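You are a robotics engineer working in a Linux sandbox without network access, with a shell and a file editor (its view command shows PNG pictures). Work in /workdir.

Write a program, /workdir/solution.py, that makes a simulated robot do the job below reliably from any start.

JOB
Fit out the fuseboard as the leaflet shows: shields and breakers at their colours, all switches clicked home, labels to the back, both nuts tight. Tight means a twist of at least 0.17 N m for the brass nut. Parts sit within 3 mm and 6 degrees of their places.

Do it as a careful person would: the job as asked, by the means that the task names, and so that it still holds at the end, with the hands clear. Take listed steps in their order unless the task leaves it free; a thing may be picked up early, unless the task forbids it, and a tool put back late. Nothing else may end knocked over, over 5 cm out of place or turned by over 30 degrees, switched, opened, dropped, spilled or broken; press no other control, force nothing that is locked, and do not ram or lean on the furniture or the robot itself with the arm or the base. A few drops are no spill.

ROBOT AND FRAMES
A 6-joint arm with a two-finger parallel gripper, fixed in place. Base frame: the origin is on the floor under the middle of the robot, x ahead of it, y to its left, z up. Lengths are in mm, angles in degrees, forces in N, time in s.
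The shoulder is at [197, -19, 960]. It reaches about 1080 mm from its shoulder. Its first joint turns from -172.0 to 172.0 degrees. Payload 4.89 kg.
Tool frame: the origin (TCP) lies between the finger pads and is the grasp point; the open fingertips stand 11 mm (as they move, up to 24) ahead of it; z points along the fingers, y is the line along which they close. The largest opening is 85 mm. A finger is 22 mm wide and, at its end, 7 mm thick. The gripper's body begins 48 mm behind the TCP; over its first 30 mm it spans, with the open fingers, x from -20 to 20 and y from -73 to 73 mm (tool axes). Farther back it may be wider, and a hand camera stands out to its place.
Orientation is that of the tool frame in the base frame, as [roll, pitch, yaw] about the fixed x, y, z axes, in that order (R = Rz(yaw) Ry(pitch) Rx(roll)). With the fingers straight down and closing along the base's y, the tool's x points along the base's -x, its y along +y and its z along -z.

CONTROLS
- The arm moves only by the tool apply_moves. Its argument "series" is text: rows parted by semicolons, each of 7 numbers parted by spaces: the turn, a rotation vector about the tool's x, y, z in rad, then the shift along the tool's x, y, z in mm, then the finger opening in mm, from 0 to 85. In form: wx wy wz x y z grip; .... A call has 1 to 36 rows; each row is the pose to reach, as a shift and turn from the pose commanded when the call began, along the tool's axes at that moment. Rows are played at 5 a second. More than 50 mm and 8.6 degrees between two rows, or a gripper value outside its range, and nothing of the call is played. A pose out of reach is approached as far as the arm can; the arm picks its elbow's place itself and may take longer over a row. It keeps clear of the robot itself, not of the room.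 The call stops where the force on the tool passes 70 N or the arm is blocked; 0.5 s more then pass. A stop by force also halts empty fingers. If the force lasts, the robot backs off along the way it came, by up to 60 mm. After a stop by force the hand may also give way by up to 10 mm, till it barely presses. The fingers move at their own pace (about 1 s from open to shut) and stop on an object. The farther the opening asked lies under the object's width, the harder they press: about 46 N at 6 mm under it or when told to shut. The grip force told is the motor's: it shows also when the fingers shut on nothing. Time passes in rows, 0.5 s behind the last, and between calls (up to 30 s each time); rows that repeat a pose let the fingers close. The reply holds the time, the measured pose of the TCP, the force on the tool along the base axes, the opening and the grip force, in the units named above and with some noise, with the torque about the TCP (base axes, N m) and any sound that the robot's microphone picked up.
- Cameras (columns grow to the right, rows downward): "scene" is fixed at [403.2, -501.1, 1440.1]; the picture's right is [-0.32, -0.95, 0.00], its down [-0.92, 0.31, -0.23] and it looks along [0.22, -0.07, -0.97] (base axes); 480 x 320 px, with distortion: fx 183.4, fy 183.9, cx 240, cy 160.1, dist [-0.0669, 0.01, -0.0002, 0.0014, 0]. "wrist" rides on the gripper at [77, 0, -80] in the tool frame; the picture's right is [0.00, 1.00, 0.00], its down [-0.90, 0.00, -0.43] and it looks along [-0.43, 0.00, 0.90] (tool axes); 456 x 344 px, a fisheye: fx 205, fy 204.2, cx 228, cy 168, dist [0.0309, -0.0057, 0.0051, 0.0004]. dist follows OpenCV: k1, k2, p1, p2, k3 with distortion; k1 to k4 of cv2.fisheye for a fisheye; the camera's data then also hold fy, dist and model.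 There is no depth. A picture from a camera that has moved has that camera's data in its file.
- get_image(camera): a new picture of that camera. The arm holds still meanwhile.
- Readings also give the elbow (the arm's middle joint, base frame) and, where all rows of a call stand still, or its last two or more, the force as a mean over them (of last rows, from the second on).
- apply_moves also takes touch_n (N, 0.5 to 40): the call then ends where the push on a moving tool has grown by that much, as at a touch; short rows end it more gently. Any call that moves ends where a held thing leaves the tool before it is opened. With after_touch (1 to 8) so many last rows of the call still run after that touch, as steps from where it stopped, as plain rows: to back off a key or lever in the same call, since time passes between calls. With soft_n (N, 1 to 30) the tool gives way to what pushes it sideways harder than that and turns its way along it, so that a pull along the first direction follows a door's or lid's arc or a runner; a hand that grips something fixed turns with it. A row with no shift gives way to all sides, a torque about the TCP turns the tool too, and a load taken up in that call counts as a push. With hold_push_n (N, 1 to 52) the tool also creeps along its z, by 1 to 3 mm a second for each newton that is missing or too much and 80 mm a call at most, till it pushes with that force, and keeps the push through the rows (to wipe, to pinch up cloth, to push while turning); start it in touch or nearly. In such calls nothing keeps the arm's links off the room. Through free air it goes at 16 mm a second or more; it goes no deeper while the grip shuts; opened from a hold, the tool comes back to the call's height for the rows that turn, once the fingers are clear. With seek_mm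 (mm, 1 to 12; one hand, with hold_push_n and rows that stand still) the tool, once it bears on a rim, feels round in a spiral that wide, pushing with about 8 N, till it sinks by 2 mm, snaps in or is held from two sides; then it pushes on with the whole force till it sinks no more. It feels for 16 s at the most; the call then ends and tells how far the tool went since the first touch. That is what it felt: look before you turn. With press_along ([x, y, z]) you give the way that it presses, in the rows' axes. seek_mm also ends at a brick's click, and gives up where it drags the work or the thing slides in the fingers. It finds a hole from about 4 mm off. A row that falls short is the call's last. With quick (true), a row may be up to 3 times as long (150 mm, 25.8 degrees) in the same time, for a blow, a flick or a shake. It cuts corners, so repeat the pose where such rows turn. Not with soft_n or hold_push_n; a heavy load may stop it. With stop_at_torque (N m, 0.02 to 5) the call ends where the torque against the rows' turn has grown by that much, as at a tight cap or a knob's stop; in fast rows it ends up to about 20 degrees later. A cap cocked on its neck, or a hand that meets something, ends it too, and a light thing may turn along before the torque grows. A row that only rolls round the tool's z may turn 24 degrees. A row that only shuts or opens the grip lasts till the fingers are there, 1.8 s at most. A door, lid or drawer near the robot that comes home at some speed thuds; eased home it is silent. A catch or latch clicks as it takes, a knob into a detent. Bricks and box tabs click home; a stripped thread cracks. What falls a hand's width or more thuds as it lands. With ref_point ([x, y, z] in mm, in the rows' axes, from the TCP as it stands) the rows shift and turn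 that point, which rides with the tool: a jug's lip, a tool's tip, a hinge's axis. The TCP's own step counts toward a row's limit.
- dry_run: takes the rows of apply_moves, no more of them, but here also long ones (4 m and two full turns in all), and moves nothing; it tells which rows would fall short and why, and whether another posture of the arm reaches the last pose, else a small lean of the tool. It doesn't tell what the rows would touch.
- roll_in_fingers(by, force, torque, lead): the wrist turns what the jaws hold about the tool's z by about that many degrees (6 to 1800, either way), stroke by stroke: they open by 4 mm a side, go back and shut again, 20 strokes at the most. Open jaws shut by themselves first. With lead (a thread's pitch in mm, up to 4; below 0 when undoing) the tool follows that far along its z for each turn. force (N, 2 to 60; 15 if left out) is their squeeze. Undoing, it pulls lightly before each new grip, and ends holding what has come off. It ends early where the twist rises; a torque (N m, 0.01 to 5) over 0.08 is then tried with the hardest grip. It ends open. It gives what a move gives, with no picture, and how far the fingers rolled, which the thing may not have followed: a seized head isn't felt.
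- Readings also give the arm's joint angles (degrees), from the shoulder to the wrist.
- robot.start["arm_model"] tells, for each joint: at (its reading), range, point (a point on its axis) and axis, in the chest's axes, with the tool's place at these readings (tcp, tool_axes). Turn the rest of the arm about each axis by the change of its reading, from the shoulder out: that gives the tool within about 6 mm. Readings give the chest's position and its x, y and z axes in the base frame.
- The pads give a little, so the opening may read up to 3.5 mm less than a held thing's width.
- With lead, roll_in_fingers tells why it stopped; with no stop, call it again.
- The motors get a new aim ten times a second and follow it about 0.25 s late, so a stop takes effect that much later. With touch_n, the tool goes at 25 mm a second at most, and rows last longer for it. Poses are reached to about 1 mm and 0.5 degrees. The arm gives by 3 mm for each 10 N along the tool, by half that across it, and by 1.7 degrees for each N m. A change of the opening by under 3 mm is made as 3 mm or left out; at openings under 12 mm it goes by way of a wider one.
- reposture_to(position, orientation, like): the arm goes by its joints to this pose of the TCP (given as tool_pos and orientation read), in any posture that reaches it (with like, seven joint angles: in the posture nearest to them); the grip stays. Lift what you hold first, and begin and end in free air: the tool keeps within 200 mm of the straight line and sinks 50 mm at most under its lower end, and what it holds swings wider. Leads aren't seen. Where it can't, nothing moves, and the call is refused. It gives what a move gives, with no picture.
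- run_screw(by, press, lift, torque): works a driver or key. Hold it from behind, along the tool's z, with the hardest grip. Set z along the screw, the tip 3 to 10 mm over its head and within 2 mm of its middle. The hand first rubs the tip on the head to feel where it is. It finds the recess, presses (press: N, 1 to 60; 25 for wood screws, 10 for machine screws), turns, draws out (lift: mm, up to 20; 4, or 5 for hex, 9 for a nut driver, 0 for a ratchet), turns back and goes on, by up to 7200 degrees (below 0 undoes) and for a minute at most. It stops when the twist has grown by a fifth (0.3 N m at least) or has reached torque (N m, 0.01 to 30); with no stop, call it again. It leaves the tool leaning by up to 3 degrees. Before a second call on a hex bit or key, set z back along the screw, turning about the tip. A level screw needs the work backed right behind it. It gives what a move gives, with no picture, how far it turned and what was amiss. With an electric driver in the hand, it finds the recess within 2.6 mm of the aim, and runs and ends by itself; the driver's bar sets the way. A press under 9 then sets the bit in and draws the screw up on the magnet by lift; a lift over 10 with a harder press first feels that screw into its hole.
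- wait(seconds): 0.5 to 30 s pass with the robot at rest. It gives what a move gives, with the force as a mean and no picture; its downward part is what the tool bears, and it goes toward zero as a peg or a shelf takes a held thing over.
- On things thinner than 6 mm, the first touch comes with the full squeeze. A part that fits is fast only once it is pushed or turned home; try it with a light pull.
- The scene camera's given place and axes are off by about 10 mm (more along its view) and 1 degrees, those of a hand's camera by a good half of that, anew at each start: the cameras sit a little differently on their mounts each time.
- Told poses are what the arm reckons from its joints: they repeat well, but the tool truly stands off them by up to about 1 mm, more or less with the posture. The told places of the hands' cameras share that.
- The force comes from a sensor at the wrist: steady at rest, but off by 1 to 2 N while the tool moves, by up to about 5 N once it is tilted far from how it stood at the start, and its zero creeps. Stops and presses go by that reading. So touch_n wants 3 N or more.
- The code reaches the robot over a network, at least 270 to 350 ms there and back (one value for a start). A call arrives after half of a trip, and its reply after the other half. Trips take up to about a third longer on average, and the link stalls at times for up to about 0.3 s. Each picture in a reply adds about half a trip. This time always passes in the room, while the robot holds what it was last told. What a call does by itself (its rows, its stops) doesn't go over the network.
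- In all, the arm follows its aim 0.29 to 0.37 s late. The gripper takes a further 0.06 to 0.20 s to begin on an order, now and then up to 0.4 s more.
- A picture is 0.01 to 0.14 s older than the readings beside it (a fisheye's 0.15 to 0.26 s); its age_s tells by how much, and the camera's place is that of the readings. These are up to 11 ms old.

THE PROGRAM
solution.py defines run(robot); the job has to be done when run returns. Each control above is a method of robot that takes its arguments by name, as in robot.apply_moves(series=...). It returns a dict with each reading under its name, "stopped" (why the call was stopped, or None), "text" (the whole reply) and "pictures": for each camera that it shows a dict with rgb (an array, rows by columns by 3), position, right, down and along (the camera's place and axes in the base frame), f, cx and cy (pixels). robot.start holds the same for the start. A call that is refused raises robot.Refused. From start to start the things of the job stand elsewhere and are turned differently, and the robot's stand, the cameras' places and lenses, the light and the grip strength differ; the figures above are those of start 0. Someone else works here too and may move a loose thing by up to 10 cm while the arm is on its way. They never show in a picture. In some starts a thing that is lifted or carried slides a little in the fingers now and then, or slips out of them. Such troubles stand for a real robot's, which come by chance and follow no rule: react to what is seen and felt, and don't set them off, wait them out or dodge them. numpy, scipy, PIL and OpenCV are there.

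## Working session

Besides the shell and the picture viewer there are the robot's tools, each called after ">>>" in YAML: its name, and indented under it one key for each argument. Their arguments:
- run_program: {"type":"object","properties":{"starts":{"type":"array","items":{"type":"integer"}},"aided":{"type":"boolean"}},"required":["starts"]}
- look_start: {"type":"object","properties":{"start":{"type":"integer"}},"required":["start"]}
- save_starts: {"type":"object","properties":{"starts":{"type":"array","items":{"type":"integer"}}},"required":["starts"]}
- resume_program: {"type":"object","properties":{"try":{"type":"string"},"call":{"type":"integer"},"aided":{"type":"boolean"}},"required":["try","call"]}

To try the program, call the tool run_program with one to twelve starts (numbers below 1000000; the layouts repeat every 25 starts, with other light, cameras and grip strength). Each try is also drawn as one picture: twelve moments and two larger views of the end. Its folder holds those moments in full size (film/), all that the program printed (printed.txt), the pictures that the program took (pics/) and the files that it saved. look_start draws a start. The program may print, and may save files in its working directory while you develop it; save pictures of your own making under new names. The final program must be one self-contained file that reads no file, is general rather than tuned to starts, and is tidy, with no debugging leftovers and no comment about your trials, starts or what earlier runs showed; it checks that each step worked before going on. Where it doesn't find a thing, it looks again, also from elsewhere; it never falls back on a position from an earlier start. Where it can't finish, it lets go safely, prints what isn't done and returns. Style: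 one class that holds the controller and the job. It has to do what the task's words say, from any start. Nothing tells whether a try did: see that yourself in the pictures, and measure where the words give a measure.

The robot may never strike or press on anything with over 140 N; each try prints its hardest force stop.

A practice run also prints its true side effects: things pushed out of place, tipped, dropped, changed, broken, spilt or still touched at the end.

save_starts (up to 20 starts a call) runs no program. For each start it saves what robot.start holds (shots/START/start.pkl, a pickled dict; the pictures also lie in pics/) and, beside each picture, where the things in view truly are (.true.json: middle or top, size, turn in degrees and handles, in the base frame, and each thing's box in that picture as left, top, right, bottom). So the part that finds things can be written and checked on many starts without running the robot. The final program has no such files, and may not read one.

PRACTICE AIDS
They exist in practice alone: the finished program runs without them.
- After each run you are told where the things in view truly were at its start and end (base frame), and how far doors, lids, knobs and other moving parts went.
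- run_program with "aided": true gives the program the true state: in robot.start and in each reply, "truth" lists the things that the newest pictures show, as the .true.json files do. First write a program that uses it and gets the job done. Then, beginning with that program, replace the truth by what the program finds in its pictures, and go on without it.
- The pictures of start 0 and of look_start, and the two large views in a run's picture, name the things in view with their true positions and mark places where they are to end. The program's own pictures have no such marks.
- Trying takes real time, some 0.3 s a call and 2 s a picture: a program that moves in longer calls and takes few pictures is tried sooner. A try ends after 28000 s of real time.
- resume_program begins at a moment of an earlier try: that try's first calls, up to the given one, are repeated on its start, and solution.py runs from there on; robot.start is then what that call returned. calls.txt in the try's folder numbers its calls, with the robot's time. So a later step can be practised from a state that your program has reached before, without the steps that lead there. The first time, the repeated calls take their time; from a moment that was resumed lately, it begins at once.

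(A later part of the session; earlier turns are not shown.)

```bash
cd /workdir/dev && sed -n 420,660p p6_job.py
```

```text
        if hand_room((move.rest @ move.hold)[None], move.boxes, self.obstacles(part))[0] < -2.5:
            raise Trouble(f'a {part.shape.kind} has shifted too far in the fingers')
        self.glide([moved(move.rest, (height - 8) * UP) @ move.hold])

    def height_over(self, move):
        """How far the held part is above its rest."""
        self.still_held()
        return move.part.pose[2, 3] - move.rest[2, 3]

    def strayed(self, move):
        """Whether feeling round has taken the held part away from its rest."""
        self.still_held()
        return norm((move.part.pose - move.rest)[:2, 3]) > 5

    def lower(self, move, entry, short=0.0):
        """Lower the held part until it bears, feeling for the hole if it stops on a rim.
        It should get to within a short way of its rest."""
        for _ in range(3):
            self.bring_over(move, entry + 24)
            beyond = 3 if entry else 8
            self.feel(moved(move.rest, (short - beyond) * UP) @ move.hold, 4, entry + 3 - short + beyond)
            if entry and short + 2.8 < self.height_over(move) < entry + 4:
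                self.seek(8, 4)
            if self.height_over(move) < short + 2.8 and not self.strayed(move):
                return
            self.feel(moved(self.aim, 12 * UP), 25)
        raise Trouble(f'a {move.part.shape.kind} does not go down')

    def set_down(self):
        """Put the held part down on a free spot of the mat, as it hangs in the fingers."""
        move, obstacles = self.held, self.obstacles(self.held.part)
        if move.part.shape is COVER:
            rests = self.board @ pose(turn('z', [[0], [180]]), (0, -161, 6))
        else:
            stance = self.board[:3, :3].T @ move.part.pose[:3, :3]
            rests = mat_rests(self.board, move.part, [stance], obstacles, [self.board[:3, 3]])
            rests = rests[np.isfinite(vacancy(move.part.shape, rests, obstacles, 3.0))]
        tools = rests @ move.hold
        room = hand_room(pose(EYE, 15 * UP) @ tools, move.boxes, obstacles, 12.0) - apart(self.aim, tools)[1] / 30
        goal = tools[room.argmax()] if len(tools) else self.aim
        self.travel(moved(goal, 40 * UP))
        self.feel(moved(goal, -15 * UP), 4, 35)
        self.still_held()
        self.let_go(self.gap + 14)

    def click_home(self, part):
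        """Press a switch down until it clicks: by its ends, and if the pads slip, with a fingertip."""
        clicks, start = self.clicks, self.aim
        for depth in range(8, 29, 4):
            goal = moved(start, -depth * UP)
            if self.play(line(self.aim, goal, 2) + [goal] * 2) or self.clicks > clicks or self.force[2] > 36:
                break
        self.glide([moved(self.aim, (self.tool[2, 3] - self.aim[2, 3]) * UP)])
        part.fast = self.clicks > clicks
        if not part.fast:
            resting = self.force[2]
            self.play([moved(self.aim, 2.5 * UP)] * 4)
            part.fast = self.force[2] < min(resting, 0) - 3.5
            self.play([moved(self.aim, -2.5 * UP)] * 2)
        self.let_go(self.held.opening)
        if not part.fast:
            body = part.shape.boxes[0]
            self.touch_with_tips(apply(part.pose, (0, 7, body[2] + body[5])))
            for force in (40, 52):
                if self.clicks == clicks:
                    self.play([self.aim] * 10, hold_push_n=force)
            self.aim, part.fast = self.tool, self.clicks > clicks
            self.glide([moved(self.aim, 50 * UP)])

    def touch_with_tips(self, point):
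        """Bring the shut fingertips down on a point."""
        headings = heading_of(self.board[:3, 0]) + np.c_[[0, 180]]
        tools = pose(turn('z', headings) @ FINGERS_DOWN, point + fingertip(0) * UP)
        tool = tools[np.nan_to_num(abs(joints_for(tools)[:, 5]), nan=999).argmin()]
        self.grip = 0.0
        self.travel(moved(tool, 25 * UP))
        if not self.feel(moved(tool, -8 * UP), 4, 14):
            self.glide([moved(tool, 30 * UP)])
            raise Trouble('the fingertips met nothing')

    def tighten(self, move):
        """Run a nut down its stud until it is tight."""
        self.seek(6, 3)
        if self.strayed(move):
            raise Trouble('a nut has missed its stud')
        for _ in range(6):
            stopped = self.note(self.robot.roll_in_fingers(by=1800, force=15, torque=NUT_TORQUE, lead=1.0))
            self.aim = self.tool
            if stopped:
                move.part.fast = 'twist' in stopped
                break
        self.let_go(move.opening)

    def ease_cover(self, cover):
        """A cover that hangs on top of a stud is rubbed about with the fingertips until it drops."""
        ends = apply(cover.pose, [(x, 0, 6) for x in (-135, 135)])
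        self.touch_with_tips(ends[ends[:, 2].argmax()])
        self.seek(5, 5)
        self.glide([moved(self.aim, 60 * UP)])

    def fasten(self, move, place):
        part = move.part
        part.pose = self.home_near(move.rest, place)
        if part.shape is NUT:
            self.tighten(move)
        elif part.shape in (BREAKER, MAIN):
            self.click_home(part)
        else:
            self.let_go(move.width + 7)

    def carry_out(self, move, place):
        """Lift the held part and put it where the move says."""
        part, kind = move.part, move.part.shape.kind
        self.lift(14 + ENTRY[kind])
        if move.seats:
            self.lower(move, ENTRY[kind], {'nut': 5.4, 'breaker': 1.5, 'main': 1.5, 'cover': 2.0}.get(kind, 0.0))
            self.fasten(move, place)
        else:
            part.moves += 1
            self.lower(move, ENTRY[kind] if move.slotted else 0.0)
            self.let_go(move.opening)

    # -------------------------------------------------------------------------------------- the job

    def advance(self, place):
        """Look at a place's part, and either see it home or take it one move nearer."""
        part = self.part_for(place)
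        if part is None:
            return self.hunt()
        views = self.inspect(part)
        if part is not self.part_for(place):
            return None
        sideways, height, _ = self.offset(part, place)
        if self.at_home(part, place) and (part.fast or part.shape.kind in ('shield', 'cover')):
            self.loose, place.part = [thing for thing in self.loose if thing is not part], part
            part.pose, self.surveys = self.home_near(part.pose, place), 0
            self.audit_due |= place.name in ('white shield', 'main switch', 'right nut')
        elif part.shape is COVER and sideways < 6 and 0 < height < 30:
            self.ease_cover(part)
        elif self.engaged(part, place):
            part.pose = moved(self.home_near(part.pose, place), height * UP)
            move = best_move(part, SEATING[part.shape.kind], part.pose[None], np.zeros(1), furniture(self.board),
                             blocks_of(self.things(part)), -1.5)
            if move is None:
                raise Trouble(f'no grasp for the {place.name}')
            self.pick(move, views)
            self.feel(moved(self.aim, -(height + 1) * UP), 4, 10)
            self.fasten(move, place)
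        else:
            part.pose = settle(views, self.board, part, self.things(part))
            move = self.next_move(part, place)
            if move and move.part is not part:
                part, blocked, views = move.part, part, self.inspect(move.part)
                part.pose = settle(views, self.board, part, self.things(part))
                move = self.move_aside(part, blocked, place, 1.2) or self.move_aside(part, blocked, place, -1.5)
            if move is None:
                return self.straighten(part, views)
            self.pick(move, views)
            self.carry_out(move, place)
        return None

    def recover(self):
        """After trouble: get the hand free and empty."""
        self.play([moved(self.aim, 15 * UP)] * 3, touch_n=20)
        if self.held:
            self.still_held()
            self.set_down()
        self.play([moved(self.aim, 30 * UP)] * 2)

    def attempt(self, step, *arguments):
        """Take a step. Tells whether it went well."""
        try:
            step(*arguments)
        except (Trouble, ValueError, self.robot.Refused) as trouble:
            print(f'Trouble: {trouble}')
            return False
        return True

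    def begin(self):
        self.take_stock(self.find_board() + self.survey(OVER_TRAY), apply(self.board, SEARCH_POINTS))

    def go_on(self, place):
        """Take the step that is most pressing on the way to filling a place."""
        if self.held:
            self.recover()
        elif self.lost_at is not None:
            self.hunt()
        elif self.audit_due and self.board_in_sight():
            self.audit()
        else:
            self.advance(place)

    def work(self):
        attempts = {place.name: 0 for place in self.places}
        while self.audit_due or not all(place.part for place in self.places):
            place = next((place for place in self.places if not place.part), self.places[-1])
            attempts[place.name] += 1
            if attempts[place.name] > ATTEMPTS or self.surveys >= SURVEYS and self.part_for(place) is None:
                break
            if not self.attempt(self.go_on, place):
                self.attempt(self.recover)

    def put_down(self):
        self.feel(moved(self.aim, -150 * UP), 4)
        self.let_go(self.gap + 14)

    def withdraw(self):
        self.grip = 85.0
        self.travel(within_reach(self.board @ camera_at((0, -200, 300), -90)))

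    def run(self):
        if not self.attempt(self.begin):
            self.attempt(self.recover)
        if self.board is not None:
            self.work()
            if self.held:
                self.attempt(self.put_down)
            self.attempt(self.withdraw)
        undone = [place.name for place in self.places if not place.part]
        print('Not done: ' + ', '.join(undone) if undone else 'The fuseboard is fitted out.')


def run(robot):
    FuseboardJob(robot).run()
```

```bash
cd /workdir/dev && cat p5_planning.py
```

```text
# --------------------------------------------------------------------------------------- planning

# What the hand has to keep out of besides the job's things: the table top, the neighbours on the
# bench to the left of the tray and behind it, and the leaflet that leans behind the board.
BENCH = np.array([box(900, 600, (-60, TABLE)), box((-515, -426), (3, 115), (TABLE, 12)),
                  box((-700, -515), (-5, 105), (TABLE, 25)), box((-700, -555), (-20, 110), (TABLE, 150)),
                  box((-700, -210), (300, 450), (TABLE, 330))])
LEAFLET_FOOT, LEAFLET = pose(turn('x', -15), (10, 135, TABLE)), box(215, (0, 120), (0, 340))[None]
LOW_THINGS = box(900, 600, (TABLE, 26))[None]
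BOARD_FRONT = np.array([(x, -52, BOARD_TOP) for x in (-100, 0, 100)])
STANDOFF, MOST_LEAN, AMPLE, HEADROOM = 65.0, 62.0, 6.0, 14.0
HAND_BODY = np.vstack([PALM + (0, 0, 0, 2, 2, 2), CAMERA_CASE + (0, 0, 0, 4, 4, 4)])
OPEN_HAND = np.vstack([finger_boxes(85), HAND_BODY])
HALF_TURNS = pose(turn('z', [[0], [180]]))


def furniture(board):
    return np.vstack([placed(board, np.vstack([FIXED, BENCH])), placed(board @ LEAFLET_FOOT, LEAFLET)])


def separation(a, b):
    """How far apart paired blocks are at the least; below zero where they overlap."""
    own, theirs = a[:, 6:].reshape(-1, 3, 3), b[:, 6:].reshape(-1, 3, 3)
    across = np.cross(own[:, :, None], theirs[:, None]).reshape(-1, 9, 3)
    axes = np.concatenate([own, theirs, across / np.maximum(norm(across, axis=2, keepdims=True), 1e-3)], 1)
    spans = sum((abs(axes @ frame.swapaxes(1, 2)) @ half[..., None])[..., 0]
                for frame, half in ((own, a[:, 3:6]), (theirs, b[:, 3:6])))
    gaps = abs(axes @ (a[:, :3] - b[:, :3])[..., None])[..., 0] - spans
    return np.where(dot(axes, axes) > 0.9, gaps, -np.inf).max(1)


def room_of(stacks, obstacles, enough=AMPLE):
    """How far each stack of blocks keeps from the obstacles, up to what is enough."""
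    blocks = stacks.reshape(-1, 15).astype(np.float32)
    room, radius = np.full(len(blocks), enough, np.float32), norm(blocks[:, 3:6], axis=1) + enough
    for obstacle in obstacles.astype(np.float32):
        outside = np.maximum(abs((blocks[:, :3] - obstacle[:3]) @ obstacle[6:].reshape(3, 3).T) - obstacle[3:6], 0)
        near = np.flatnonzero(np.einsum('ij,ij->i', outside, outside) < radius ** 2)
        if len(near):
            room[near] = np.minimum(room[near], separation(blocks[near], np.broadcast_to(obstacle, (len(near), 15))))
    return room.reshape(stacks.shape[:2]).min(1)


def hand_room(tools, boxes, obstacles, enough=AMPLE):
    """The room that the hand and the arm have at some tool poses; far below zero where one is out of reach."""
    joints = joints_for(tools)
    reached, room = allowed(joints), np.full(len(tools), -99.0)
    links = arm_chain(joints[reached])[1]
    arm = placed(pose(), np.concatenate([links, np.broadcast_to(LINK_SIZES, links.shape)], -1))
    hand = placed(tools[reached], np.broadcast_to(boxes, (len(tools),) + boxes.shape[-2:])[reached])
    room[reached] = room_of(np.concatenate([hand, arm], 1), obstacles, enough)
    return room


def backed_off(tools, mm=STANDOFF):
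    return tools @ shift(0, 0, -mm)


def ease_at(tools, boxes, obstacles, least):
    """How easy some grasps are, by the hand's lean and its room there and on the way;
    minus infinity where it has less room than the least."""
    leaning = lean(-tools[:, :3, 2])
    room = np.where(leaning < MOST_LEAN, AMPLE, -99.0)
    for mm in (0, STANDOFF / 3, STANDOFF):
        free = np.flatnonzero(room >= least)
        for some in np.array_split(free, len(free) // 1000 + 1):
            room[some] = np.minimum(room[some], hand_room(backed_off(tools[some], mm), boxes[some], obstacles))
    return np.where(room >= least, 0.6 * room - (leaning / 35) ** 2, -np.inf)


def promise_of(holds, shape, rests, least):
    """For each rest and hold, the ease that the ground under the part allows at best."""
    ups, index = np.unique(rests[:, 2, :3].round(3), axis=0, return_inverse=True)
    hand, own = corners_of(placed(holds.pose, holds.boxes)), corners_of(placed(pose(), shape.boxes))
    room = np.minimum((hand @ ups.T).min((1, 2)) - (own @ ups.T).min((0, 1)), AMPLE)
    leaning = np.degrees(np.arccos(np.clip(-holds.pose[:, :3, 2] @ ups.T, -1, 1)))
    return np.where((room >= least) & (leaning < MOST_LEAN), 0.6 * room - (leaning / 35) ** 2, -np.inf).T[index.ravel()]


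def ease_table(holds, shape, rests, obstacles, least):
    """For each rest and hold, how easy it is."""
    ease = promise_of(holds, shape, rests, least)
    rest, hold = np.nonzero(np.isfinite(ease))
    ease[rest, hold] = ease_at(rests[rest] @ holds.pose[hold], holds.boxes[hold], obstacles, least)
    return ease


def some_of(holds, chosen):
    return Record(**{name: column[chosen] for name, column in vars(holds).items()})


def hold_table(rows):
    """Ways to hold a part: the tool's pose in the part's frame, the width gripped, the opening to
    come and go with, the boxes that the hand then fills, and how good a hold it is."""
    poses, width, opening, merit = (np.array(column) for column in zip(*rows))
    boxes = {key: np.vstack([finger_boxes(*key), HAND_BODY]) for key in set(zip(width, opening))}
    return Record(pose=poses, width=width, opening=opening, merit=merit,
                  boxes=np.array([boxes[key] for key in zip(width, opening)]))


def seating_holds(width, tips, headings=(0, 180), spots=((0, 0),), spare=(16, 9)):
    """Holds from straight above some spots, with the fingertips at one of some heights on the part."""
    return hold_table([(pose(turn('z', heading) @ FINGERS_DOWN, (x, y, tip + fingertip(width))), width, width + extra,
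                        0.1 * extra - rank - abs(x) / 15) for heading, (x, y), (rank, tip), extra
                       in itertools.product(headings, spots, enumerate(tips), spare)])


def free_holds(shape, pinches, least_area):
    """Holds from all round. A pinch is a frame and a box in it that the pads take by its faces along y."""
    pad = np.array([(x, 0, -z) for x in (-9, -4.5, 0, 4.5, 9) for z in range(2, 36, 3)])
    rows = []
    for rank, frame, solid in pinches:
        width, size = 2 * solid[4], norm(solid[[3, 5]])
        ways = pose(turn('y', np.arange(0, 360, 15)[:, None]), solid[:3])
        slides = pose(EYE, [(x, 0, z) for x in (-7, 0, 7) for z in np.arange(4 - size, size, size / 6)])
        tips = (ways[:, None] @ slides).reshape(-1, 4, 4)
        touch = inside(apply(tips, pad), solid)
        area = 13.5 * touch.sum(1)
        tips, touch, area = tips[area >= least_area], touch[area >= least_area], area[area >= least_area]
        off_centre = norm((apply(tips, pad) * touch[..., None]).sum(1) / touch.sum(1)[:, None] - solid[:3], axis=1)
        merit = np.minimum(area / least_area, 2.5) - off_centre / 8 - rank
        for extra, flip in itertools.product((16, 9), HALF_TURNS):
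            tools = backed_off(pose(frame) @ tips @ flip, fingertip(width))
            room = np.minimum(room_of(placed(tools, finger_boxes(width + extra)), placed(pose(), shape.boxes[shape is NUT:])),
                              room_of(placed(tools, HAND_BODY), placed(pose(), shape.boxes)))
            rows += [(tool, width, width + extra, value + 0.1 * extra) for tool, value in zip(tools[room > 2], merit[room > 2])]
    return hold_table(rows)


def box_pinches(shape):
    """By the ends or the sides of the body. A shield also by its faces; a switch from its toggle to
    between its blades, or at worst by its blades."""
    body = shape.boxes[0]
    pinches = [(0, EYE, body), (0.5, turn('z', 90), body[[0, 1, 2, 4, 3, 5]])]
    if shape.kind == 'shield':
        pinches.append((1, turn('x', 90), body[[0, 1, 2, 3, 5, 4]]))
    else:
        toggle, _, (_, y, z, wide, thick, long) = shape.boxes[1:]
        pinches.append((1, turn('x', 90), box(body[3], (body[2] - body[5], toggle[2] + toggle[5]), 12)))
        pinches += [(rank, EYE, box(wide, span, (z - long, z + long - 4)))
                    for rank, span in ((4, y + thick), (5, around(y, thick)), (5, around(-y, thick)))]
    return pinches


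COVER_GRIPS = list(itertools.product((0, -35, 35, -70, 70), (-38.85, 38.85)))
SEATING = {'shield': seating_holds(58, [0]), 'breaker': seating_holds(52, [7.5, 13]), 'main': seating_holds(52, [9, 16]),
           'nut': seating_holds(24.6, [-3.5], range(0, 360, 15)),
           'cover': seating_holds(20.3, [-1], spots=COVER_GRIPS, spare=(22, 12))}
HANDLING = {shape.kind: free_holds(shape, box_pinches(shape), area)
            for shape, area in ((SHIELDS[0], 130), (BREAKER, 170), (MAIN, 220))}
HANDLING['nut'] = free_holds(NUT, [(0, EYE, box(2.2, 12.3, (-6.2, 10.5))), (2, turn('x', 90), box(7, 10.5, 7))], 40)


TWINS = {kind: pose(turn('z', np.arange(0, 360, step)[:, None]))
         for kind, step in (('shield', 180), ('breaker', 360), ('main', 360), ('nut', 15))}
STEADY = {'shield': STANDING + ON_SIDE[:1] + UPSIDE_DOWN, 'nut': STANDING + ON_SIDE[:1] + UPSIDE_DOWN,
          'breaker': ON_SIDE + ON_END, 'main': ON_SIDE + ON_END}


def thinned(holds, shape):
    """Enough holds to look ahead with: of those that differ only by a slide or the opening, the best
    for each set of stances in which it keeps off the ground."""
    body = Record(boxes=shape.boxes[:2 if shape is NUT else 1])
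    holds = some_of(holds, np.argsort(0.3 * (holds.opening - holds.width) - holds.merit))
    clear = np.isfinite(promise_of(holds, body, pose(STANDING + STEADY[shape.kind]), 2.0))
    keys = np.c_[np.rint(20 * holds.pose[:, :3, :3]).reshape(-1, 9), holds.width, clear.T].astype(int)
    return some_of(holds, np.unique(keys, axis=0, return_index=True)[1])


def untried(part, tools):
    """Zero for each grasp unlike those that have failed on a part, else minus infinity."""
    value = np.zeros(len(tools))
    for tried in part.failed:
        mm, degrees = apart(tried, tools)
        value[(mm < 5) & (degrees < 20)] = -np.inf
    return value


def best_move(part, holds, rests, worth, fixed, others, least, twins=pose()[None]):
    """The best way to take a part and put it at one of some rests, which each have their worth; or None.
    The twins are the turns that leave the part looking the same."""
    lifted = placed(pose(EYE, np.outer((8, 18, 30), UP)) @ part.pose, part.shape.boxes)
    if not np.isfinite(worth).any() or room_of(lifted, others).min() < least - 4.5:
        return None
    obstacles, picks = np.vstack([fixed, others]), part.pose @ twins[:, None] @ holds.pose
    taking = holds.merit + [ease_at(tools, holds.boxes, obstacles, least) + untried(part, tools) for tools in picks]
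    twin, free = np.nonzero(np.isfinite(taking))
    holds, picks = some_of(holds, free), picks[twin, free]
    mm, degrees = apart(part.pose, rests)
    merit = taking[twin, free] + (worth - mm / 250 - degrees / 45 * (part.shape is COVER))[:, None]
    hope = merit + promise_of(holds, part.shape, rests, least)
    order = np.argsort(-hope, axis=None)[:np.isfinite(hope).sum()]
    for batch in (order[:600], order[600:5000:5], order[5000::len(order) // 2000 + 1]):
        rest, hold = np.unravel_index(batch, hope.shape)
        puts = rests[rest] @ holds.pose[hold]
        wrist, before = joints_for(puts)[:, 5], joints_for(picks[hold])[:, 5]
        value = merit[rest, hold] + ease_at(puts, holds.boxes[hold], obstacles, least)
        if np.isfinite(value).any():
            k = np.nanargmax(value - (abs(wrist - before) + abs(wrist) / 2) / 150)
            grip, hold = inv(part.pose) @ picks[hold[k]], some_of(holds, hold[k])
            return Record(part=part, rest=puts[k] @ inv(grip), hold=grip, width=hold.width, opening=hold.opening,
                          narrowest=hold.width - (10 if abs(grip[2, 1]) > 0.9 else 3.5), boxes=hold.boxes, seats=False)
    return None


def slots_for(shape):
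    """Where a switch stands in a rack or its holder, in the board frame."""
    spots = {'breaker': [(x + dx, y, RACK_TOP) for x, y in RACKS for dx in (-60, 0, 60)], 'main': [(*HOLDER, HOLDER_TOP)]}
    return pose(EYE, np.reshape(spots.get(shape.kind, []), (-1, 3)) + (shape.boxes[0, 5] - shape.boxes[0, 2]) * UP)


def mat_rests(board, part, stances, obstacles, shunned=()):
    """Poses of a part in some stances on a few free spots of the mat and on the front of the board,
    each at 24 headings. The spots keep away from the shunned points."""
    spots = apply(board, [(x, y, 0) for x in range(-330, 331, 12) for y in range(-195, 62, 12)])
    probes = placed(pose(EYE, spots + 20 * UP), box(0, 0, 12)[None])
    room = room_of(probes, obstacles[obstacles[:, 2] + obstacles[:, 5] > board[2, 3] + 2], 70.0)
    for point in shunned:
        room[norm(spots - point, axis=1) < 140] = 0
    rating = np.where(room > part.shape.boxes[0, 3:].max() + 10, room - norm(spots - part.pose[:3, 3], axis=1) / 30, -np.inf)
    spots = np.vstack([best_of(pose(EYE, spots), rating, 5, 50).reshape(-1, 4, 4),
                       pose(EYE, apply(board, BOARD_FRONT[:0 if shunned else None]))])
    rotations = board[:3, :3] @ turn('z', np.arange(0, 360, 15)[:, None]) @ np.array(stances)[:, None]
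    stood = pose(rotations) @ shift(*-part.shape.boxes[0, :3])
    stood[..., 2, 3] -= corners_of(placed(stood, part.shape.boxes))[..., 2].min((-1, -2))
    return (spots[:, None, None] @ stood).reshape(-1, 4, 4)


def vacancy(shape, rests, obstacles, least=-1.5):
    """Zero for each rest that a part can be let down into, else minus infinity."""
    lowered = placed(pose(EYE, np.outer((4, 20, 40), UP))[:, None] @ rests, shape.boxes[:2])
    return np.where(room_of(np.hstack(lowered), obstacles) > least, 0.0, -np.inf)


def staging_for(part, board, fixed, others, shunned=()):
    """The rests at which a part can be left for a while, what each is worth in itself, and which of them
    are slots. Also, for each, itself and the rests that the part may turn to when it is let go."""
    slots = (board @ slots_for(part.shape)[:, None] @ HALF_TURNS).reshape(-1, 4, 4)
    lying = mat_rests(board, part, STEADY[part.shape.kind], np.vstack([fixed, others]), shunned)
    rests, index = np.vstack([lying, slots]), np.arange(len(lying) + len(slots))
    slotted = index >= len(lying)
    worth = np.r_[vacancy(part.shape, lying, np.vstack([fixed, others]), 3.5) - (lying[:, 2, 3] - board[2, 3]) / 25,
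                  vacancy(part.shape, slots, others)]
    beside = [np.where(slotted, index, index // 24 * 24 + (index + step) % 24) for step in (-1, 0, 1)]
    return Record(rests=rests, worth=worth, slotted=slotted, beside=np.array(beside))


def staged_move(part, staging, worth, fixed, others, least):
    """The best move to a staging rest that differs from how the part lies; or None."""
    twins, holds = TWINS[part.shape.kind], HANDLING[part.shape.kind]
    change = norm((staging.rests[:, None] - part.pose @ twins)[..., :3, :] * (35, 35, 35, 1), axis=(2, 3)).min(1)
    wanted = np.isfinite(worth) & (change > 30)
    move = best_move(part, holds, staging.rests[wanted], worth[wanted], fixed, others, least, twins)
    if move:
        move.slotted = (apart(move.rest, staging.rests[staging.slotted])[0] < 1).any()
    return move


def plan(part, homes, board, others, least):
    """The first of the fewest moves that bring a part to one of its homes; or None. It works back from
    the homes: a rest is worth as much as the best move on from there."""
    fixed, shape = furniture(board), part.shape
    obstacles, holds, goals, worth = np.vstack([fixed, others]), SEATING[shape.kind], homes, vacancy(shape, homes, others)
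    move = best_move(part, holds, homes, worth, fixed, others, least)
    if move:
        move.seats = True
    if move or shape is COVER:
        return move
    handling = HANDLING[shape.kind]
    if all(np.isinf(ease_at(T @ handling.pose, handling.boxes, obstacles, least)).all() for T in part.pose @ TWINS[shape.kind]):
        return None
    staging = staging_for(part, board, fixed, others)
    vacant = np.isfinite(staging.worth)
    for _ in range(3):
        useful = np.isfinite(worth)
        onward = holds.merit + (ease_table(holds, shape, goals[useful], obstacles, least) + worth[useful, None]).max(0, initial=-np.inf)
        holds, onward = some_of(holds, np.isfinite(onward)), onward[np.isfinite(onward)]
        worth = staging.worth.copy()
        worth[vacant] += (ease_table(holds, shape, staging.rests[vacant], obstacles, least) + onward).max(1, initial=-np.inf)
        goals, worth, holds = staging.rests, worth[staging.beside].min(0), thinned(handling, shape)
        move = staged_move(part, staging, worth, fixed, others, least)
        if move:
            return move
    return None


def plan_aside(part, shunned, board, others, least):
    """A move that takes a part away from some points, upright if that can be; or None."""
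    if part.shape is COVER:
        return None
    fixed = furniture(board)
    staging = staging_for(part, board, fixed, others, shunned)
    away = norm(staging.rests[:, None, :3, 3] - shunned, axis=2).min(1, initial=140)
    return staged_move(part, staging, staging.worth + 4 * staging.rests[:, 2, 2] + away / 15, fixed, others, least)


def skew_grasp(part, obstacles):
    """A hold from above across the corners of a part, or of a bar of the cover; or None."""
    bars, rows = [box(around(x, 15), around(y, 10.15), 6)[None] for x, y in COVER_GRIPS], []
    for boxes in bars if part.shape is COVER else [part.shape.boxes]:
        corners, middle = corners_of(placed(part.pose, boxes)).reshape(-1, 3), apply(part.pose, boxes[0, :3])
        headings = heading_of(part.pose[:3, 0]) + np.arange(0, 360, 180 if part.shape is COVER else 10)
        for heading, tilt, depth in itertools.product(headings, range(-20, 21, 10), (-2, 4, 8)):
            axes = turn('z', heading) @ FINGERS_DOWN @ turn('x' if part.shape is COVER else 'y', tilt)
            across = (corners - middle) @ axes[:, 1]
            width = min(np.ptp(across), 77.0)
            tool = pose(axes, middle) @ shift(0, across.min() + width / 2, depth - fingertip(width))
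            rows.append((inv(part.pose) @ tool, width, width + 8, depth - width / 10))
    holds = hold_table(rows)
    tools = part.pose @ holds.pose
    value = holds.merit + ease_at(tools, holds.boxes, obstacles, 0.5) + untried(part, tools)
    if np.isinf(value).all():
        return None
    hold = some_of(holds, value.argmax())
    return Record(part=part, rest=part.pose, hold=hold.pose, width=hold.width, narrowest=8.0, opening=hold.opening,
                  boxes=hold.boxes)


def within_reach(T):
    """The pose, drawn in towards the robot or swung to its front as far as the arm needs."""
    inward, swing = np.indices((26, 13)).reshape(2, -1, 1)
    swung = pose(turn('z', swing), ARM_ROOT) @ shift(*-ARM_ROOT)
    options = swung @ pose(EYE, inward / 100 * (ARM_ROOT - T[:3, 3]) * (1, 1, 0)) @ T
    return options[np.where(allowed(joints_for(options)), (inward + 1.7 * swing)[:, 0], np.inf).argmin()]


def track_for(start, goal, boxes, obstacles):
    """Tool poses on a level track from above the start to above the goal, high enough to be clear; or None."""
    best = (-1.0, None)
    for rise in (0, 25, 50, 80, 120, 170, 230):
        top = max(start[2, 3], goal[2, 3]) + rise
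        first, last = (within_reach(moved(T, (top - T[2, 3]) * UP)) for T in (start, goal))
        ends = joints_for(np.array([first, last]))
        if np.isnan(ends).any():
            continue
        count = max(len(joint_line(*ends)), int(norm(last[:3, 3] - first[:3, 3]) / 36) + 1)
        shares = np.linspace(0, 1, 2 * count + 1)[:, None]
        joints = ends[0] + shares * (ends[1] - ends[0])
        joints[:, 0] = np.maximum(joints[:, 0], swing_limit(joints) + 0.01)
        curved = arm_chain(joints)[0]
        straight = pose(curved[:, :3, :3], first[:3, 3] + shares * (last[:3, 3] - first[:3, 3]))
        for track in (straight, curved):
            room = hand_room(track[1:], boxes, obstacles, HEADROOM).min()
            if room > best[0] and abs(np.diff(joints_for(track[1:]), axis=0)).max() < 25:
                best = (room, track)
            if best[0] >= HEADROOM:
                return best[1]
    return best[1]


def kept_low(track, start, goal, boxes, obstacles):
    """A track let down wherever there is room, so that a part that slips has not far to fall."""
    sinks, index = pose(EYE, np.outer(np.arange(8, 200, 8), -UP)), np.arange(len(track))
    room = hand_room((sinks[:, None] @ track).reshape(-1, 4, 4), boxes, obstacles, HEADROOM).reshape(len(sinks), -1)
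    free = 8.0 * np.cumprod(room >= HEADROOM, 0).sum(0)
    free[[0, -1]] = np.minimum(free[[0, -1]], track[[0, -1], 2, 3] - (start[2, 3], goal[2, 3]))
    drop = (free + 12 * np.maximum(abs(index - index[:, None]) - 1, 0)).min(1)
    return pose(EYE, np.outer(drop, -UP)) @ track


def vantages(board, point, near, obstacles, sides):
    """Tool poses, not far in the joints from a given one, whose camera looks down on a point from some sides."""
    options = np.array([[camera_at(point + turn('z', heading) @ (0.18 * height + ahead, side, height), heading, tilt)
                         for ahead, side in sides] for height in (170, 205, 250, 300) for tilt in (0, 15)
                        for heading in heading_of(board[:3, 0]) + np.arange(0, 360, 30)])
    room = hand_room(options.reshape(-1, 4, 4), OPEN_HAND, obstacles, 15.0).reshape(options.shape[:2]).min(1)
    effort = abs(joints_for(options[:, 0]) - joints_for(near)).max(1) + 5 * lean(-options[:, 0, :3, 2]) + 2 * options[:, 0, 2, 3]
    return list(options[np.where(room > 12, effort, np.inf).argmin()]) if room.max() > 12 else []
```

```bash
cd /workdir/dev && cat footer.py mk.sh build.py short.py; ls; ls ../runs
```

```text
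# ---- development wrapper
import time as _time, pickle as _pickle, traceback as _tb, os as _os
_LOG=open('log.txt','w')
import re as _re
_SEENL=set(); _WAS={}; _DROP={}; _MAXDROP=7; _N=[0]; _RNG=np.random.default_rng()
_J=[None]; _LIMIT=2600
def _log(*a):
    _print('%4.0f'%getattr(_J[0],'now',0),*a,file=_LOG,flush=True)
def _bp(T):
    j=_J[0]; s=untwist(inv(j.board)@T); return '(%.1f %.1f %.1f|%.0f %.0f %.0f)'%tuple(s)
def _nm(sh): return sh.kind if sh.kind!='shield' else sh.material+'_sh'
def _wrapf(name,fmt):
    f=globals()[name]
    def g(*a,**k):
        r=f(*a,**k); t=fmt(r,*a,**k)
        if t: _log('   ',name,t)
        return r
    globals()[name]=g
_TR=[None]
def _tr(shape,T):
    if not _TR[0]: return ''
    key={'main':'main','breaker':'breaker','nut':'brass nut','cover':'cover frame'}.get(shape.kind) or shape.material+' shield'
    c=[t for t in _TR[0] if key in t['name'] and 'centre' in t]
    if not c: return ' T?'
    t=min(c,key=lambda t:norm(np.array(t['centre'])-T[:3,3]))
    return ' ERR(%.0f %.0f %.0f t%.0f/%.0f)'%(*(_J[0].board[:3,:3].T@(T[:3,3]-t['centre'])),lean(T[:3,2]),t.get('tilt',-1))
class _Proxy:
    def __init__(s,r): s._r=r
    def __getattr__(s,n): return getattr(s._r,n)
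    def get_image(s,**k):
        r=s._r.get_image(**k); _TR[0]=r.get('truth'); return r
def _cmp(T,r): return 'q%.2f a%.0f %s moved %.1f/%.1f'%(r.quality,r.area,_bp(r.pose),*apart(T,r.pose))+_tr(r.shape,r.pose)
_wrapf('follow',lambda r,views,board,shape,others,T: '%s v%s %s'%(_nm(shape),[v.n for v in views],_cmp(T,r)))
_wrapf('follow_in_hand',lambda r,view,board,shape,others,T: '%s v%d %s prior%s'%(_nm(shape),view.n,_cmp(T,r),_tr(shape,T)))
_wrapf('search',lambda r,views,board,shape,others,points,likely,count: count and '%s want %d: '%(_nm(shape),count)+' '.join('q%.2f%s'%(t.quality,_bp(t.pose)) for t in r))
_print=print
def print(*a):
    if not str(a[0]).startswith('Trouble'): _print(*a)
class Dev(FuseboardJob):
    npic=0; ncall=0
    def note(s,reply):
        s.now=reply['time']; s.ncall+=1; r=super().note(reply)
        ex=[l for l in reply['text'].split('\n') if l.startswith(('heard','fingers rolled','the tool went')) or 'leant' in l or 'brush' in l]
        for l in reply['text'].split('\n'):
            k=_re.sub(r'[-\d.]+','',l)[:28]
            if k not in _SEENL: _SEENL.add(k); _log('NEWLINE',l[:200])
        if (r or ex) and getattr(s,'board',None) is not None: _log('    call',_bp(s.tool)[:-1].split('|')[0]+')','F',(s.board[:3,:3].T@s.force).round(1),'g',s.gap,(r or '').replace('the force on the tool changed by as much as was asked','TOUCH').replace('it sank and bears again, or is held from two sides','SANK').replace('stopped in ','')[:60],*ex)
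        return r
    def look(s):
        v=super().look(); s.npic+=1; v.n=s.npic
        _pickle.dump(dict(rgb=v.rgb.astype(np.uint8),told=v.told,camera=v.camera,tool=v.tool,hand=v.hand,lens=v.lens,focal=v.focal,centre=v.centre,grey=s.grey,board=s.board,truth=_TR[0],
            things=[(t.shape.kind,t.shape.material,t.pose) for t in s.things()]),open('v%03d.pkl'%v.n,'wb'))
        return v
    def find_board(s):
        r=super().find_board(); _log('board',untwist(s.board).round(1),untwist(s.correction).round(1)); return r
    def refit_board(s,views):
        b=s.board; super().refit_board(views); _log('    refit',untwist(inv(b)@s.board)[[0,1,5]].round(2))
    def at_home(s,part,place):
        r=super().at_home(part,place); s.off=np.round(s.offset(part,place),1)
        if not r and s.off[0]<15: _log('    not home',place.name,s.off)
        return r
    def advance(s,place):
        if s.now>_LIMIT: raise RuntimeError('time')
        s.cur=place.name; _log('== advance',place.name,'call',s.ncall+s.npic); super().advance(place)
        if place.part: _log('   DONE',place.name,s.off, '' if place.label is None else (place.part.label/place.part.label.sum()).round(2))
    def pick(s,move,views):
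        _log('  pick',_nm(move.part.shape),_bp(move.part.pose),'w%.0f/%.0f lean %.0f/%.0f'%(move.width,move.opening,lean(-(move.part.pose@move.hold)[:3,2]),lean(-(move.rest@move.hold)[:3,2])),'->',_bp(move.rest))
        try: super().pick(move,views)
        finally: _log('    gap',s.gap,_bp(move.part.pose),_tr(move.part.shape,move.part.pose))
    def height_over(s,move):
        h=super().height_over(move); _log('    height %.1f F%.1f'%(h,s.force[2])); return h
    def click_home(s,part):
        super().click_home(part); _log('    fast',part.fast)
    def audit(s): _log('== audit'); super().audit()
    def check_face(s,part,views,limit):
        seen=faces_seen(views,part,s.things(part)); r=super().check_face(part,views,limit)
        if r or any(m>0.8 for _,m in seen): _log('    face',[(int(a),round(float(b),2)) for a,b in seen],'TURNED OVER' if r else '')
        return r
    def attempt(s,step,*a):
        def g(*a):
            try: step(*a)
            except ValueError: _log('VALUEERROR',_tb.format_exc()); raise
            except Exception as e:
                _log('!! TROUBLE',e); raise
        return super().attempt(g,*a)
    def straighten(s,part,views): _log('== straighten'); super().straighten(part,views)
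    def set_down(s): _log('== set_down'); super().set_down()
    def hunt(s): _log('== hunt',s.lost_at is not None); super().hunt()
    def glide(s,poses):
        import sys
        if s.held and sys._getframe(1).f_code.co_name=='travel' and len(poses)>6 and _RNG.random()<_DROP.get(s.held.part.shape.kind,0)and _N[0]<_MAXDROP and _WAS.get(s.cur,0)<1:
            _N[0]+=1; _WAS[s.cur]=1; k=_RNG.integers(3,len(poses)-2); rows=[r for a,b in zip([s.aim]+list(poses),poses[:k+3]) for r in line(a,b,45,8.2)][:36]
            st=untwist(inv(s.aim)@np.array(rows)); w=s.held.width+8
            ser='; '.join(' '.join(f'{v:.5f}' for v in (*np.radians(t[3:]),*t[:3],w if i>=len(rows)-4 else 0)) for i,t in enumerate(st))
            s.note(s.robot.apply_moves(series=ser)); s.aim=s.tool; _log('## INJECT',_nm(s.held.part.shape),_bp(s.tool@inv(s.held.hold))); s.lose_hold()
        super().glide(poses)
    def tighten(s,move):
        super().tighten(move)
def run(robot):
    t0=_time.time(); j=_J[0]=Dev(_Proxy(robot))
    try:
        if 'prepare_test' in globals(): prepare_test(j)
        j.run()
    except Exception:
        _log(_tb.format_exc()); print(_tb.format_exc()[-60:])
    print('robot %.0f s, real %.0f s, cpu %.0f s, %d calls, %d pics'%(j.now,_time.time()-t0,_time.process_time(),j.ncall,j.npic))
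#!/bin/bash
# usage: mk.sh LIMIT 'DROPDICT' [extra.py]
cd /workdir/dev; python build.py dev
cat >> /workdir/solution.py <<EOT
_LIMIT=$1; _DROP=$2
EOT
[ -n "$3" ] && cat $3 >> /workdir/solution.py
python -c "import ast;ast.parse(open('/workdir/solution.py').read())" && echo built
import sys,glob
parts=sorted(glob.glob('/workdir/dev/p[0-9]_*.py'))
src=''.join(open(p).read() for p in parts)
open('/workdir/dev/prog.py','w').write(src)
if 'final' in sys.argv: open('/workdir/solution.py','w').write(src)
if 'dev' in sys.argv: open('/workdir/solution.py','w').write(src+open('/workdir/dev/footer.py').read())
import sys,re
# compact view of a log: one line per move
for run in sys.argv[1:]:
    print('#',run); line=''; last=None
    for l in open('/workdir/runs/%s/log.txt'%run):
        l=l.rstrip(); t=l[:4].strip()
        if '== ' in l and 'advance' not in l: print(line); line='%s %s'%(t,l[5:].strip()[:30])
        elif '== advance' in l:
            n=l.split('advance ')[1].split(' call')[0]
            if n!=last: print(line); line='%s %s:'%(t,n); last=n
        elif ' pick ' in l:
            m=re.search(r'pick (\S+) \((\S+) (\S+) (\S+)\|.*?\) w(\d+)/\d+ lean (\S+) -> \((\S+) (\S+) (\S+)\|',l); g=m.groups()
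            line+=' [%s%.0f,%.0f w%s %s>%.0f,%.0f,%.0f'%(g[0][:1]+g[0][-1:],float(g[1]),float(g[2]),g[4],g[5],*map(float,g[6:]))
        elif ' gap ' in l:
            m=re.search(r't(\d+)/(\d+)',l); line+=(' t%s/%s]'%m.groups() if m else ']')
        elif 'TROUBLE' in l: line+=' !%s(%s)'%(l.split('TROUBLE ')[1][:44],t)
        elif 'TURNED' in l: line+=' TURNED'
        elif 'INJECT' in l: line+=' INJ'
        elif 'no flip' in l: line+=' noflip'
        elif 'Error' in l: line+=' '+l
        elif 'DONE' in l: line+=' OK'
    print(line)
__pycache__
all.sh
build.py
dv.py
e1.py
e2.py
ed.py
ex.py
footer.py
geo.py
he0.npy
lib0.py
meas.py
meas0.pkl
meas1.pkl
meas2.py
mk.sh
p1_geometry.py
p2_shapes.py
p3_vision.py
p4_search.py
p5_planning.py
p6_job.py
prog.py
short.py
show.py
stat.sh
survey_sol.py
sv.py
sv2.py
t1.py
t_cal.py
t_cases.py
t_col.py
t_col2.py
t_col3.py
t_cov.py
t_dim.py
t_drop.py
t_f.py
t_find.py
t_groove.py
t_hunt.py
t_ih.py
t_ih2.py
t_keep.py
t_lost.py
t_map.py
t_mem.py
t_miss.py
t_nut.py
t_nut2.py
t_ov.py
t_plan.py
t_plan2.py
t_reg.py
t_seed.py
t_tmp.py
t_why.py
t_z.py
t_z2.py
x_flip.py
003_start8
004_start0
005_start0
006_start0
007_start0
008_start0
009_start0
010_start0
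011_start0
011_start1
011_start10
011_start11
011_start2
011_start3
011_start4
011_start5
011_start6
011_start7
011_start8
011_start9
012_start12
012_start13
012_start14
012_start15
012_start16
012_start17
012_start18
012_start19
012_start20
012_start21
012_start22
012_start23
013_start24
013_start3
014_start0
015_start1
015_start10
015_start14
015_start17
015_start18
015_start2
015_start22
015_start23
015_start3
015_start6
015_start7
015_start8
016_start1
017_start1
017_start10
017_start14
017_start17
017_start18
017_start2
017_start22
017_start23
017_start3
017_start6
017_start7
017_start8
018_start25
018_start26
019_start26
020_start11
020_start12
020_start14
020_start18
020_start23
020_start26
020_start4
020_start5
020_start8
020_start9
021_start13
022_start15
022_start19
023_start15
023_start16
024_start16
025_start13
025_start15
025_start16
025_start19
025_start20
025_start21
025_start22
025_start24
```

```bash
cd /workdir/dev && cat p3_vision.py
```

```text
# --------------------------------------------------------------------------------------- pictures

def view_of(picture, correction, gap):
    """A picture of the hand camera, with the camera's told pose corrected by its calibration."""
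    axes = Rotation.from_matrix(np.array([picture['right'], picture['down'], picture['along']]).T).as_matrix()
    told = pose(axes, picture['position'])
    tool = told @ inv(CAMERA_MOUNT)
    return Record(rgb=np.array(picture['rgb'], np.uint8), told=told, camera=told @ correction, tool=tool,
                  hand=placed(tool, np.vstack([finger_boxes(gap), PALM[:2]])), lens=np.r_[picture['dist'][::-1], 1],
                  focal=np.array([picture['f'], picture['fy']]), centre=np.array([picture['cx'], picture['cy']]))


def pixels_of(view, seen):
    """The pixels of points given in the camera's frame."""
    off_axis = np.hypot(seen[..., 0], seen[..., 1]) + 1e-6
    angle = np.arctan2(off_axis, seen[..., 2])
    scale = angle * np.polyval(view.lens.astype(seen.dtype), angle * angle) / off_axis
    return seen[..., :2] * scale[..., None] * view.focal.astype(seen.dtype) + view.centre.astype(seen.dtype)


def project(view, points):
    return pixels_of(view, apply(inv(view.camera), points))


def in_picture(view, pixels, border=3):
    height, width = view.rgb.shape[:2]
    offset = pixels - view.centre
    return (dot(offset, offset) < (width / 2 - 5 - border) ** 2) & (abs(pixels[..., 1] - height / 2) < height / 2 - border)


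def directions_of(view, pixels):
    """Unit directions in the camera's frame through pixels."""
    plane = (pixels - view.centre) / view.focal
    radius, angles = norm(plane, axis=-1, keepdims=True) + 1e-9, np.linspace(0, 1.5, 200)
    angle = np.interp(radius, angles * np.polyval(view.lens, angles ** 2), angles)
    return np.concatenate([plane / radius * np.sin(angle), np.cos(angle)], -1)


def sample(image, pixels):
    """An image's values at a table of pixels."""
    values = cv2.remap(image, pixels.astype(np.float32), None, cv2.INTER_LINEAR, borderMode=cv2.BORDER_REPLICATE)
    return values.astype(np.float32)


def reach_of(origin, rays, blocks, grown=0.0):
    """How far rays from one point go until they enter each block; infinite where they miss it."""
    axes = blocks[:, 6:].reshape(-1, 3, 3)
    middle, half = axes @ (blocks[:, :3] - origin)[..., None], np.maximum(blocks[:, 3:6, None] + grown, 0.3)
    slowness = 1 / ((axes @ rays.T).astype(np.float32) + 1e-9)
    middle, spread = middle.astype(np.float32) * slowness, half.astype(np.float32) * abs(slowness)
    near, far = (middle - spread).max(1), (middle + spread).min(1)
    return np.where((far > near) & (near > 0), near, np.inf)


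def unhidden(view, points, blocks):
    """Which points neither the hand nor any of the blocks hides from the camera."""
    eye = view.camera[:3, 3]
    distance = norm(points - eye, axis=1)
    rays = (points - eye) / distance[:, None]
    free = reach_of(eye, rays, view.hand, 1.0).min(0)
    return np.minimum(free, reach_of(eye, rays, blocks, -0.7).min(0, initial=np.inf)) > distance - 1


def colours_at(view, points, blocks=np.zeros((0, 15))):
    """The colours of those points that the view shows."""
    pixels = project(view, points)
    return sample(view.rgb, pixels[None])[0][in_picture(view, pixels) & unhidden(view, points, blocks)]


# ------------------------------------------------------------------------------- fitting by edges

def match_edges(view, T, shape, blocks, span):
    """The visible edge samples of a shape, each with the nearest strong edge of the picture across it."""
    edges, eye = shape.edges, apply(inv(T), view.camera[:3, 3])
    towards = eye - edges[:, :3]
    towards /= norm(towards, axis=1, keepdims=True)
    one, other = dot(towards, edges[:, 6:9]), dot(towards, edges[:, 9:12])
    edges = edges[np.where(edges[:, 12] > 0, one * other < 0, np.maximum(one, other) > 0.15)]
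    points = apply(T, edges[:, :3])
    pixels = project(view, points)
    along = project(view, apply(T, edges[:, :3] + edges[:, 3:6])) - pixels
    length = norm(along, axis=1)
    solid = blocks if shape is NUT else np.vstack([blocks, placed(T, shape.boxes)])
    keep = in_picture(view, pixels) & (length > 0.3) & unhidden(view, points, solid)
    if not keep.any():
        return None
    pixels, along = pixels[keep], along[keep] / length[keep, None]
    across, steps = along[:, ::-1] * (1, -1), np.arange(-span - 1.5, span + 1.6, 0.5)
    lines = pixels[:, None] + steps[:, None] * across[:, None]
    profile = sum(sample(view.rgb, lines + side * along[:, None]) for side in (-1, 0, 1)) / 3
    slope = 2 * norm(gaussian_filter1d(profile, 1.2, axis=1, order=1, mode='nearest'), axis=2)
    before, here, after = slope[:, :-2], slope[:, 1:-1], slope[:, 2:]
    peaks = np.where((here > before) & (here >= after), here, 0)
    best = np.arange(len(pixels)), (np.sqrt(peaks) * np.exp(-(steps[1:-1] / span) ** 2)).argmax(1)
    bend = np.minimum(before[best] - 2 * here[best] + after[best], -1e-6)
    offset = steps[1:-1][best[1]] + np.clip((before[best] - after[best]) / bend, -1, 1) / 4
    return Record(view=view, points=edges[keep, :3], pixels=pixels + offset[:, None] * across, across=across,
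                  offset=offset, weight=np.clip(10 * peaks[best] / (profile.mean((1, 2)) + 30) - 0.15, 0, 1))


def misfit(match, seen):
    """How far a match's samples lie off their edges, for one or several poses in the camera's frame."""
    return dot(pixels_of(match.view, apply(seen, match.points)) - match.pixels, match.across)


def robust_step(residuals, weights, drift, spread, span):
    """A Gauss-Newton step from residuals at a point (first row) and at small steps off it."""
    slopes, step = (residuals[1:] - residuals[0]) / NUDGE, np.zeros(len(drift))
    for _ in range(5):
        trust = slopes * weights / (1 + ((residuals[0] + step @ slopes) / (0.25 * span)) ** 2)
        step = -np.linalg.solve(trust @ slopes.T + np.diag(1 / spread ** 2), trust @ residuals[0] + drift / spread ** 2)
    return step


NUDGE = 0.01
NUDGES = twist(np.vstack([np.zeros(6), NUDGE * np.eye(6)]))


def fit_edges(views, T, shape, blocks, spans, spread=(5,) * 6, frame=np.eye(4)):
    """A pose refined on the edges in some views, and the share of its edges that the views bear out.
    The spread tells how far it is expected to move along and about the axes of a frame on the shape."""
    first, share, nudges = T @ frame, 0.0, frame @ NUDGES @ inv(frame)
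    for span in spans:
        matches = [m for m in (match_edges(view, T, shape, blocks, span) for view in views) if m]
        if not matches:
            break
        residuals = np.hstack([misfit(m, inv(m.view.camera) @ T @ nudges) for m in matches])
        weights = np.hstack([m.weight for m in matches])
        share = np.mean(np.sqrt(weights) * np.exp(-residuals[0] ** 2 / 2))
        step = robust_step(residuals, weights, untwist(inv(first) @ T @ frame), np.array(spread, float), span)
        T = T @ frame @ twist(step) @ inv(frame)
    return T, share


def calibrate(views, board, correction, spans):
    """The board's pose and the camera's correction that together fit views from several sides."""
    still = np.repeat(NUDGES[:1], 6, 0)
    board_nudges, camera_nudges = np.vstack([NUDGES, still]), np.vstack([NUDGES[:1], still, NUDGES[1:]])
    spread = np.array([5, 5, 5, 0.002, 0.002, 2, 5, 5, 5, 1, 1, 1])
    for span in spans:
        matches = [m for m in (match_edges(view, board, BOARD, blocks_of([]), span) for view in views) if m]
        residuals = np.hstack([misfit(m, inv(m.view.camera @ camera_nudges) @ board @ board_nudges) for m in matches])
        step = robust_step(residuals, np.hstack([m.weight for m in matches]), np.zeros(12), spread, span)
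        board, correction = board @ twist(step[:6]), correction @ twist(step[6:])
        for view in views:
            view.camera = view.told @ correction
    return board, correction, np.mean(abs(residuals[0]) < 1)


# ------------------------------------------------------------------------------- finding the board

SWATCHES = np.c_[POCKETS, np.full(6, SWATCH_ROW), np.full(6, BOARD_TOP)]
PLAIN_TOP = np.array([(x, y, BOARD_TOP) for x in range(-150, 151, 20) for y in (-40, 40)])
BESIDE_BOARD = np.array([(x, y, 0) for x in range(-180, 181, 20) for y in (-105, -160)]
                        + [(x, y, 0) for x in (-200, 200) for y in range(-80, 81, 20)])


def blobs_of(strength, levels):
    """The weighted middles of the patches where a map passes one of some levels."""
    found, (rows, columns) = [], np.indices(strength.shape)
    for cut in levels:
        count, labels = cv2.connectedComponents((strength > cut).astype(np.uint8))
        x, y, mass = (np.bincount(labels.ravel(), (v * (strength - cut)).ravel(), count) for v in (columns, rows, 1))
        middles = [np.array([x[k], y[k]]) / mass[k] for k in range(1, count) if mass[k] > 0.15]
        found += [middle for middle in middles if all(norm(middle - other) > 2 for other in found)]
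    return found


def spot_board(view):
    """The board's pose from its row of swatches in one view, checked on its edges; or None."""
    r, g, b = np.moveaxis(view.rgb / (view.rgb.max(-1, keepdims=True) + 30.0), -1, 0)
    greens, blues = blobs_of(g - np.maximum(r, b), (0.12, 0.04)), blobs_of(b - (r + g) / 2, (0.22, 0.1))
    best = (0.5, None)
    for pair in itertools.product(greens, blues):
        rays = directions_of(view, np.array(pair)) @ view.camera[:3, :3].T
        green, blue = rays / -rays[:, 2:]
        drop = (POCKETS[3] - POCKETS[0]) / (norm(blue - green) + 1e-6)
        if rays[:, 2].max() > -0.3 or not 100 < drop < 600:
            continue
        board = pose(turn('z', heading_of(blue - green)), view.camera[:3, 3] + drop * green) @ shift(*-SWATCHES[0])
        _, red, yellow, _, orange, _ = sample(view.rgb, project(view, apply(board, SWATCHES))[None])[0]
        if red[0] < 1.25 * red[1] or yellow[1] < 1.15 * yellow[2] or orange[0] < 1.15 * orange[2]:
            continue
        top, mat = (colours_at(view, apply(board, points)).mean(1) for points in (PLAIN_TOP, BESIDE_BOARD))
        if min(len(top), len(mat)) > 8 and np.percentile(top, 20) > 1.1 * np.percentile(mat, 65):
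            board, share = fit_edges([view], board, BOARD, blocks_of([]), (4, 3, 2, 2), (8, 8, 8, 0.5, 0.5, 2))
            best = max(best, (share, board), key=lambda option: option[0])
    return best[1]


def rough_calibration(sightings):
    """The board's pose and the camera's correction that agree best with its poses in single views."""
    marks = np.array([(x, y, BOARD_TOP) for x in (-100, 100) for y in (-56, 30)])

    def unpack(x):
        return level(sightings[0][1]) @ twist(np.r_[x[:3], 0, 0, x[3]]), twist(x[4:])

    def residuals(x):
        board, correction = unpack(x)
        errors = [pixels_of(view, apply(inv(view.told @ correction) @ board, marks)) - project(view, apply(seen, marks))
                  for view, seen in sightings]
        return np.r_[np.ravel(errors), x[4:7] / 12, x[7:]]

    return unpack(least_squares(residuals, np.zeros(10), loss='soft_l1').x)
```

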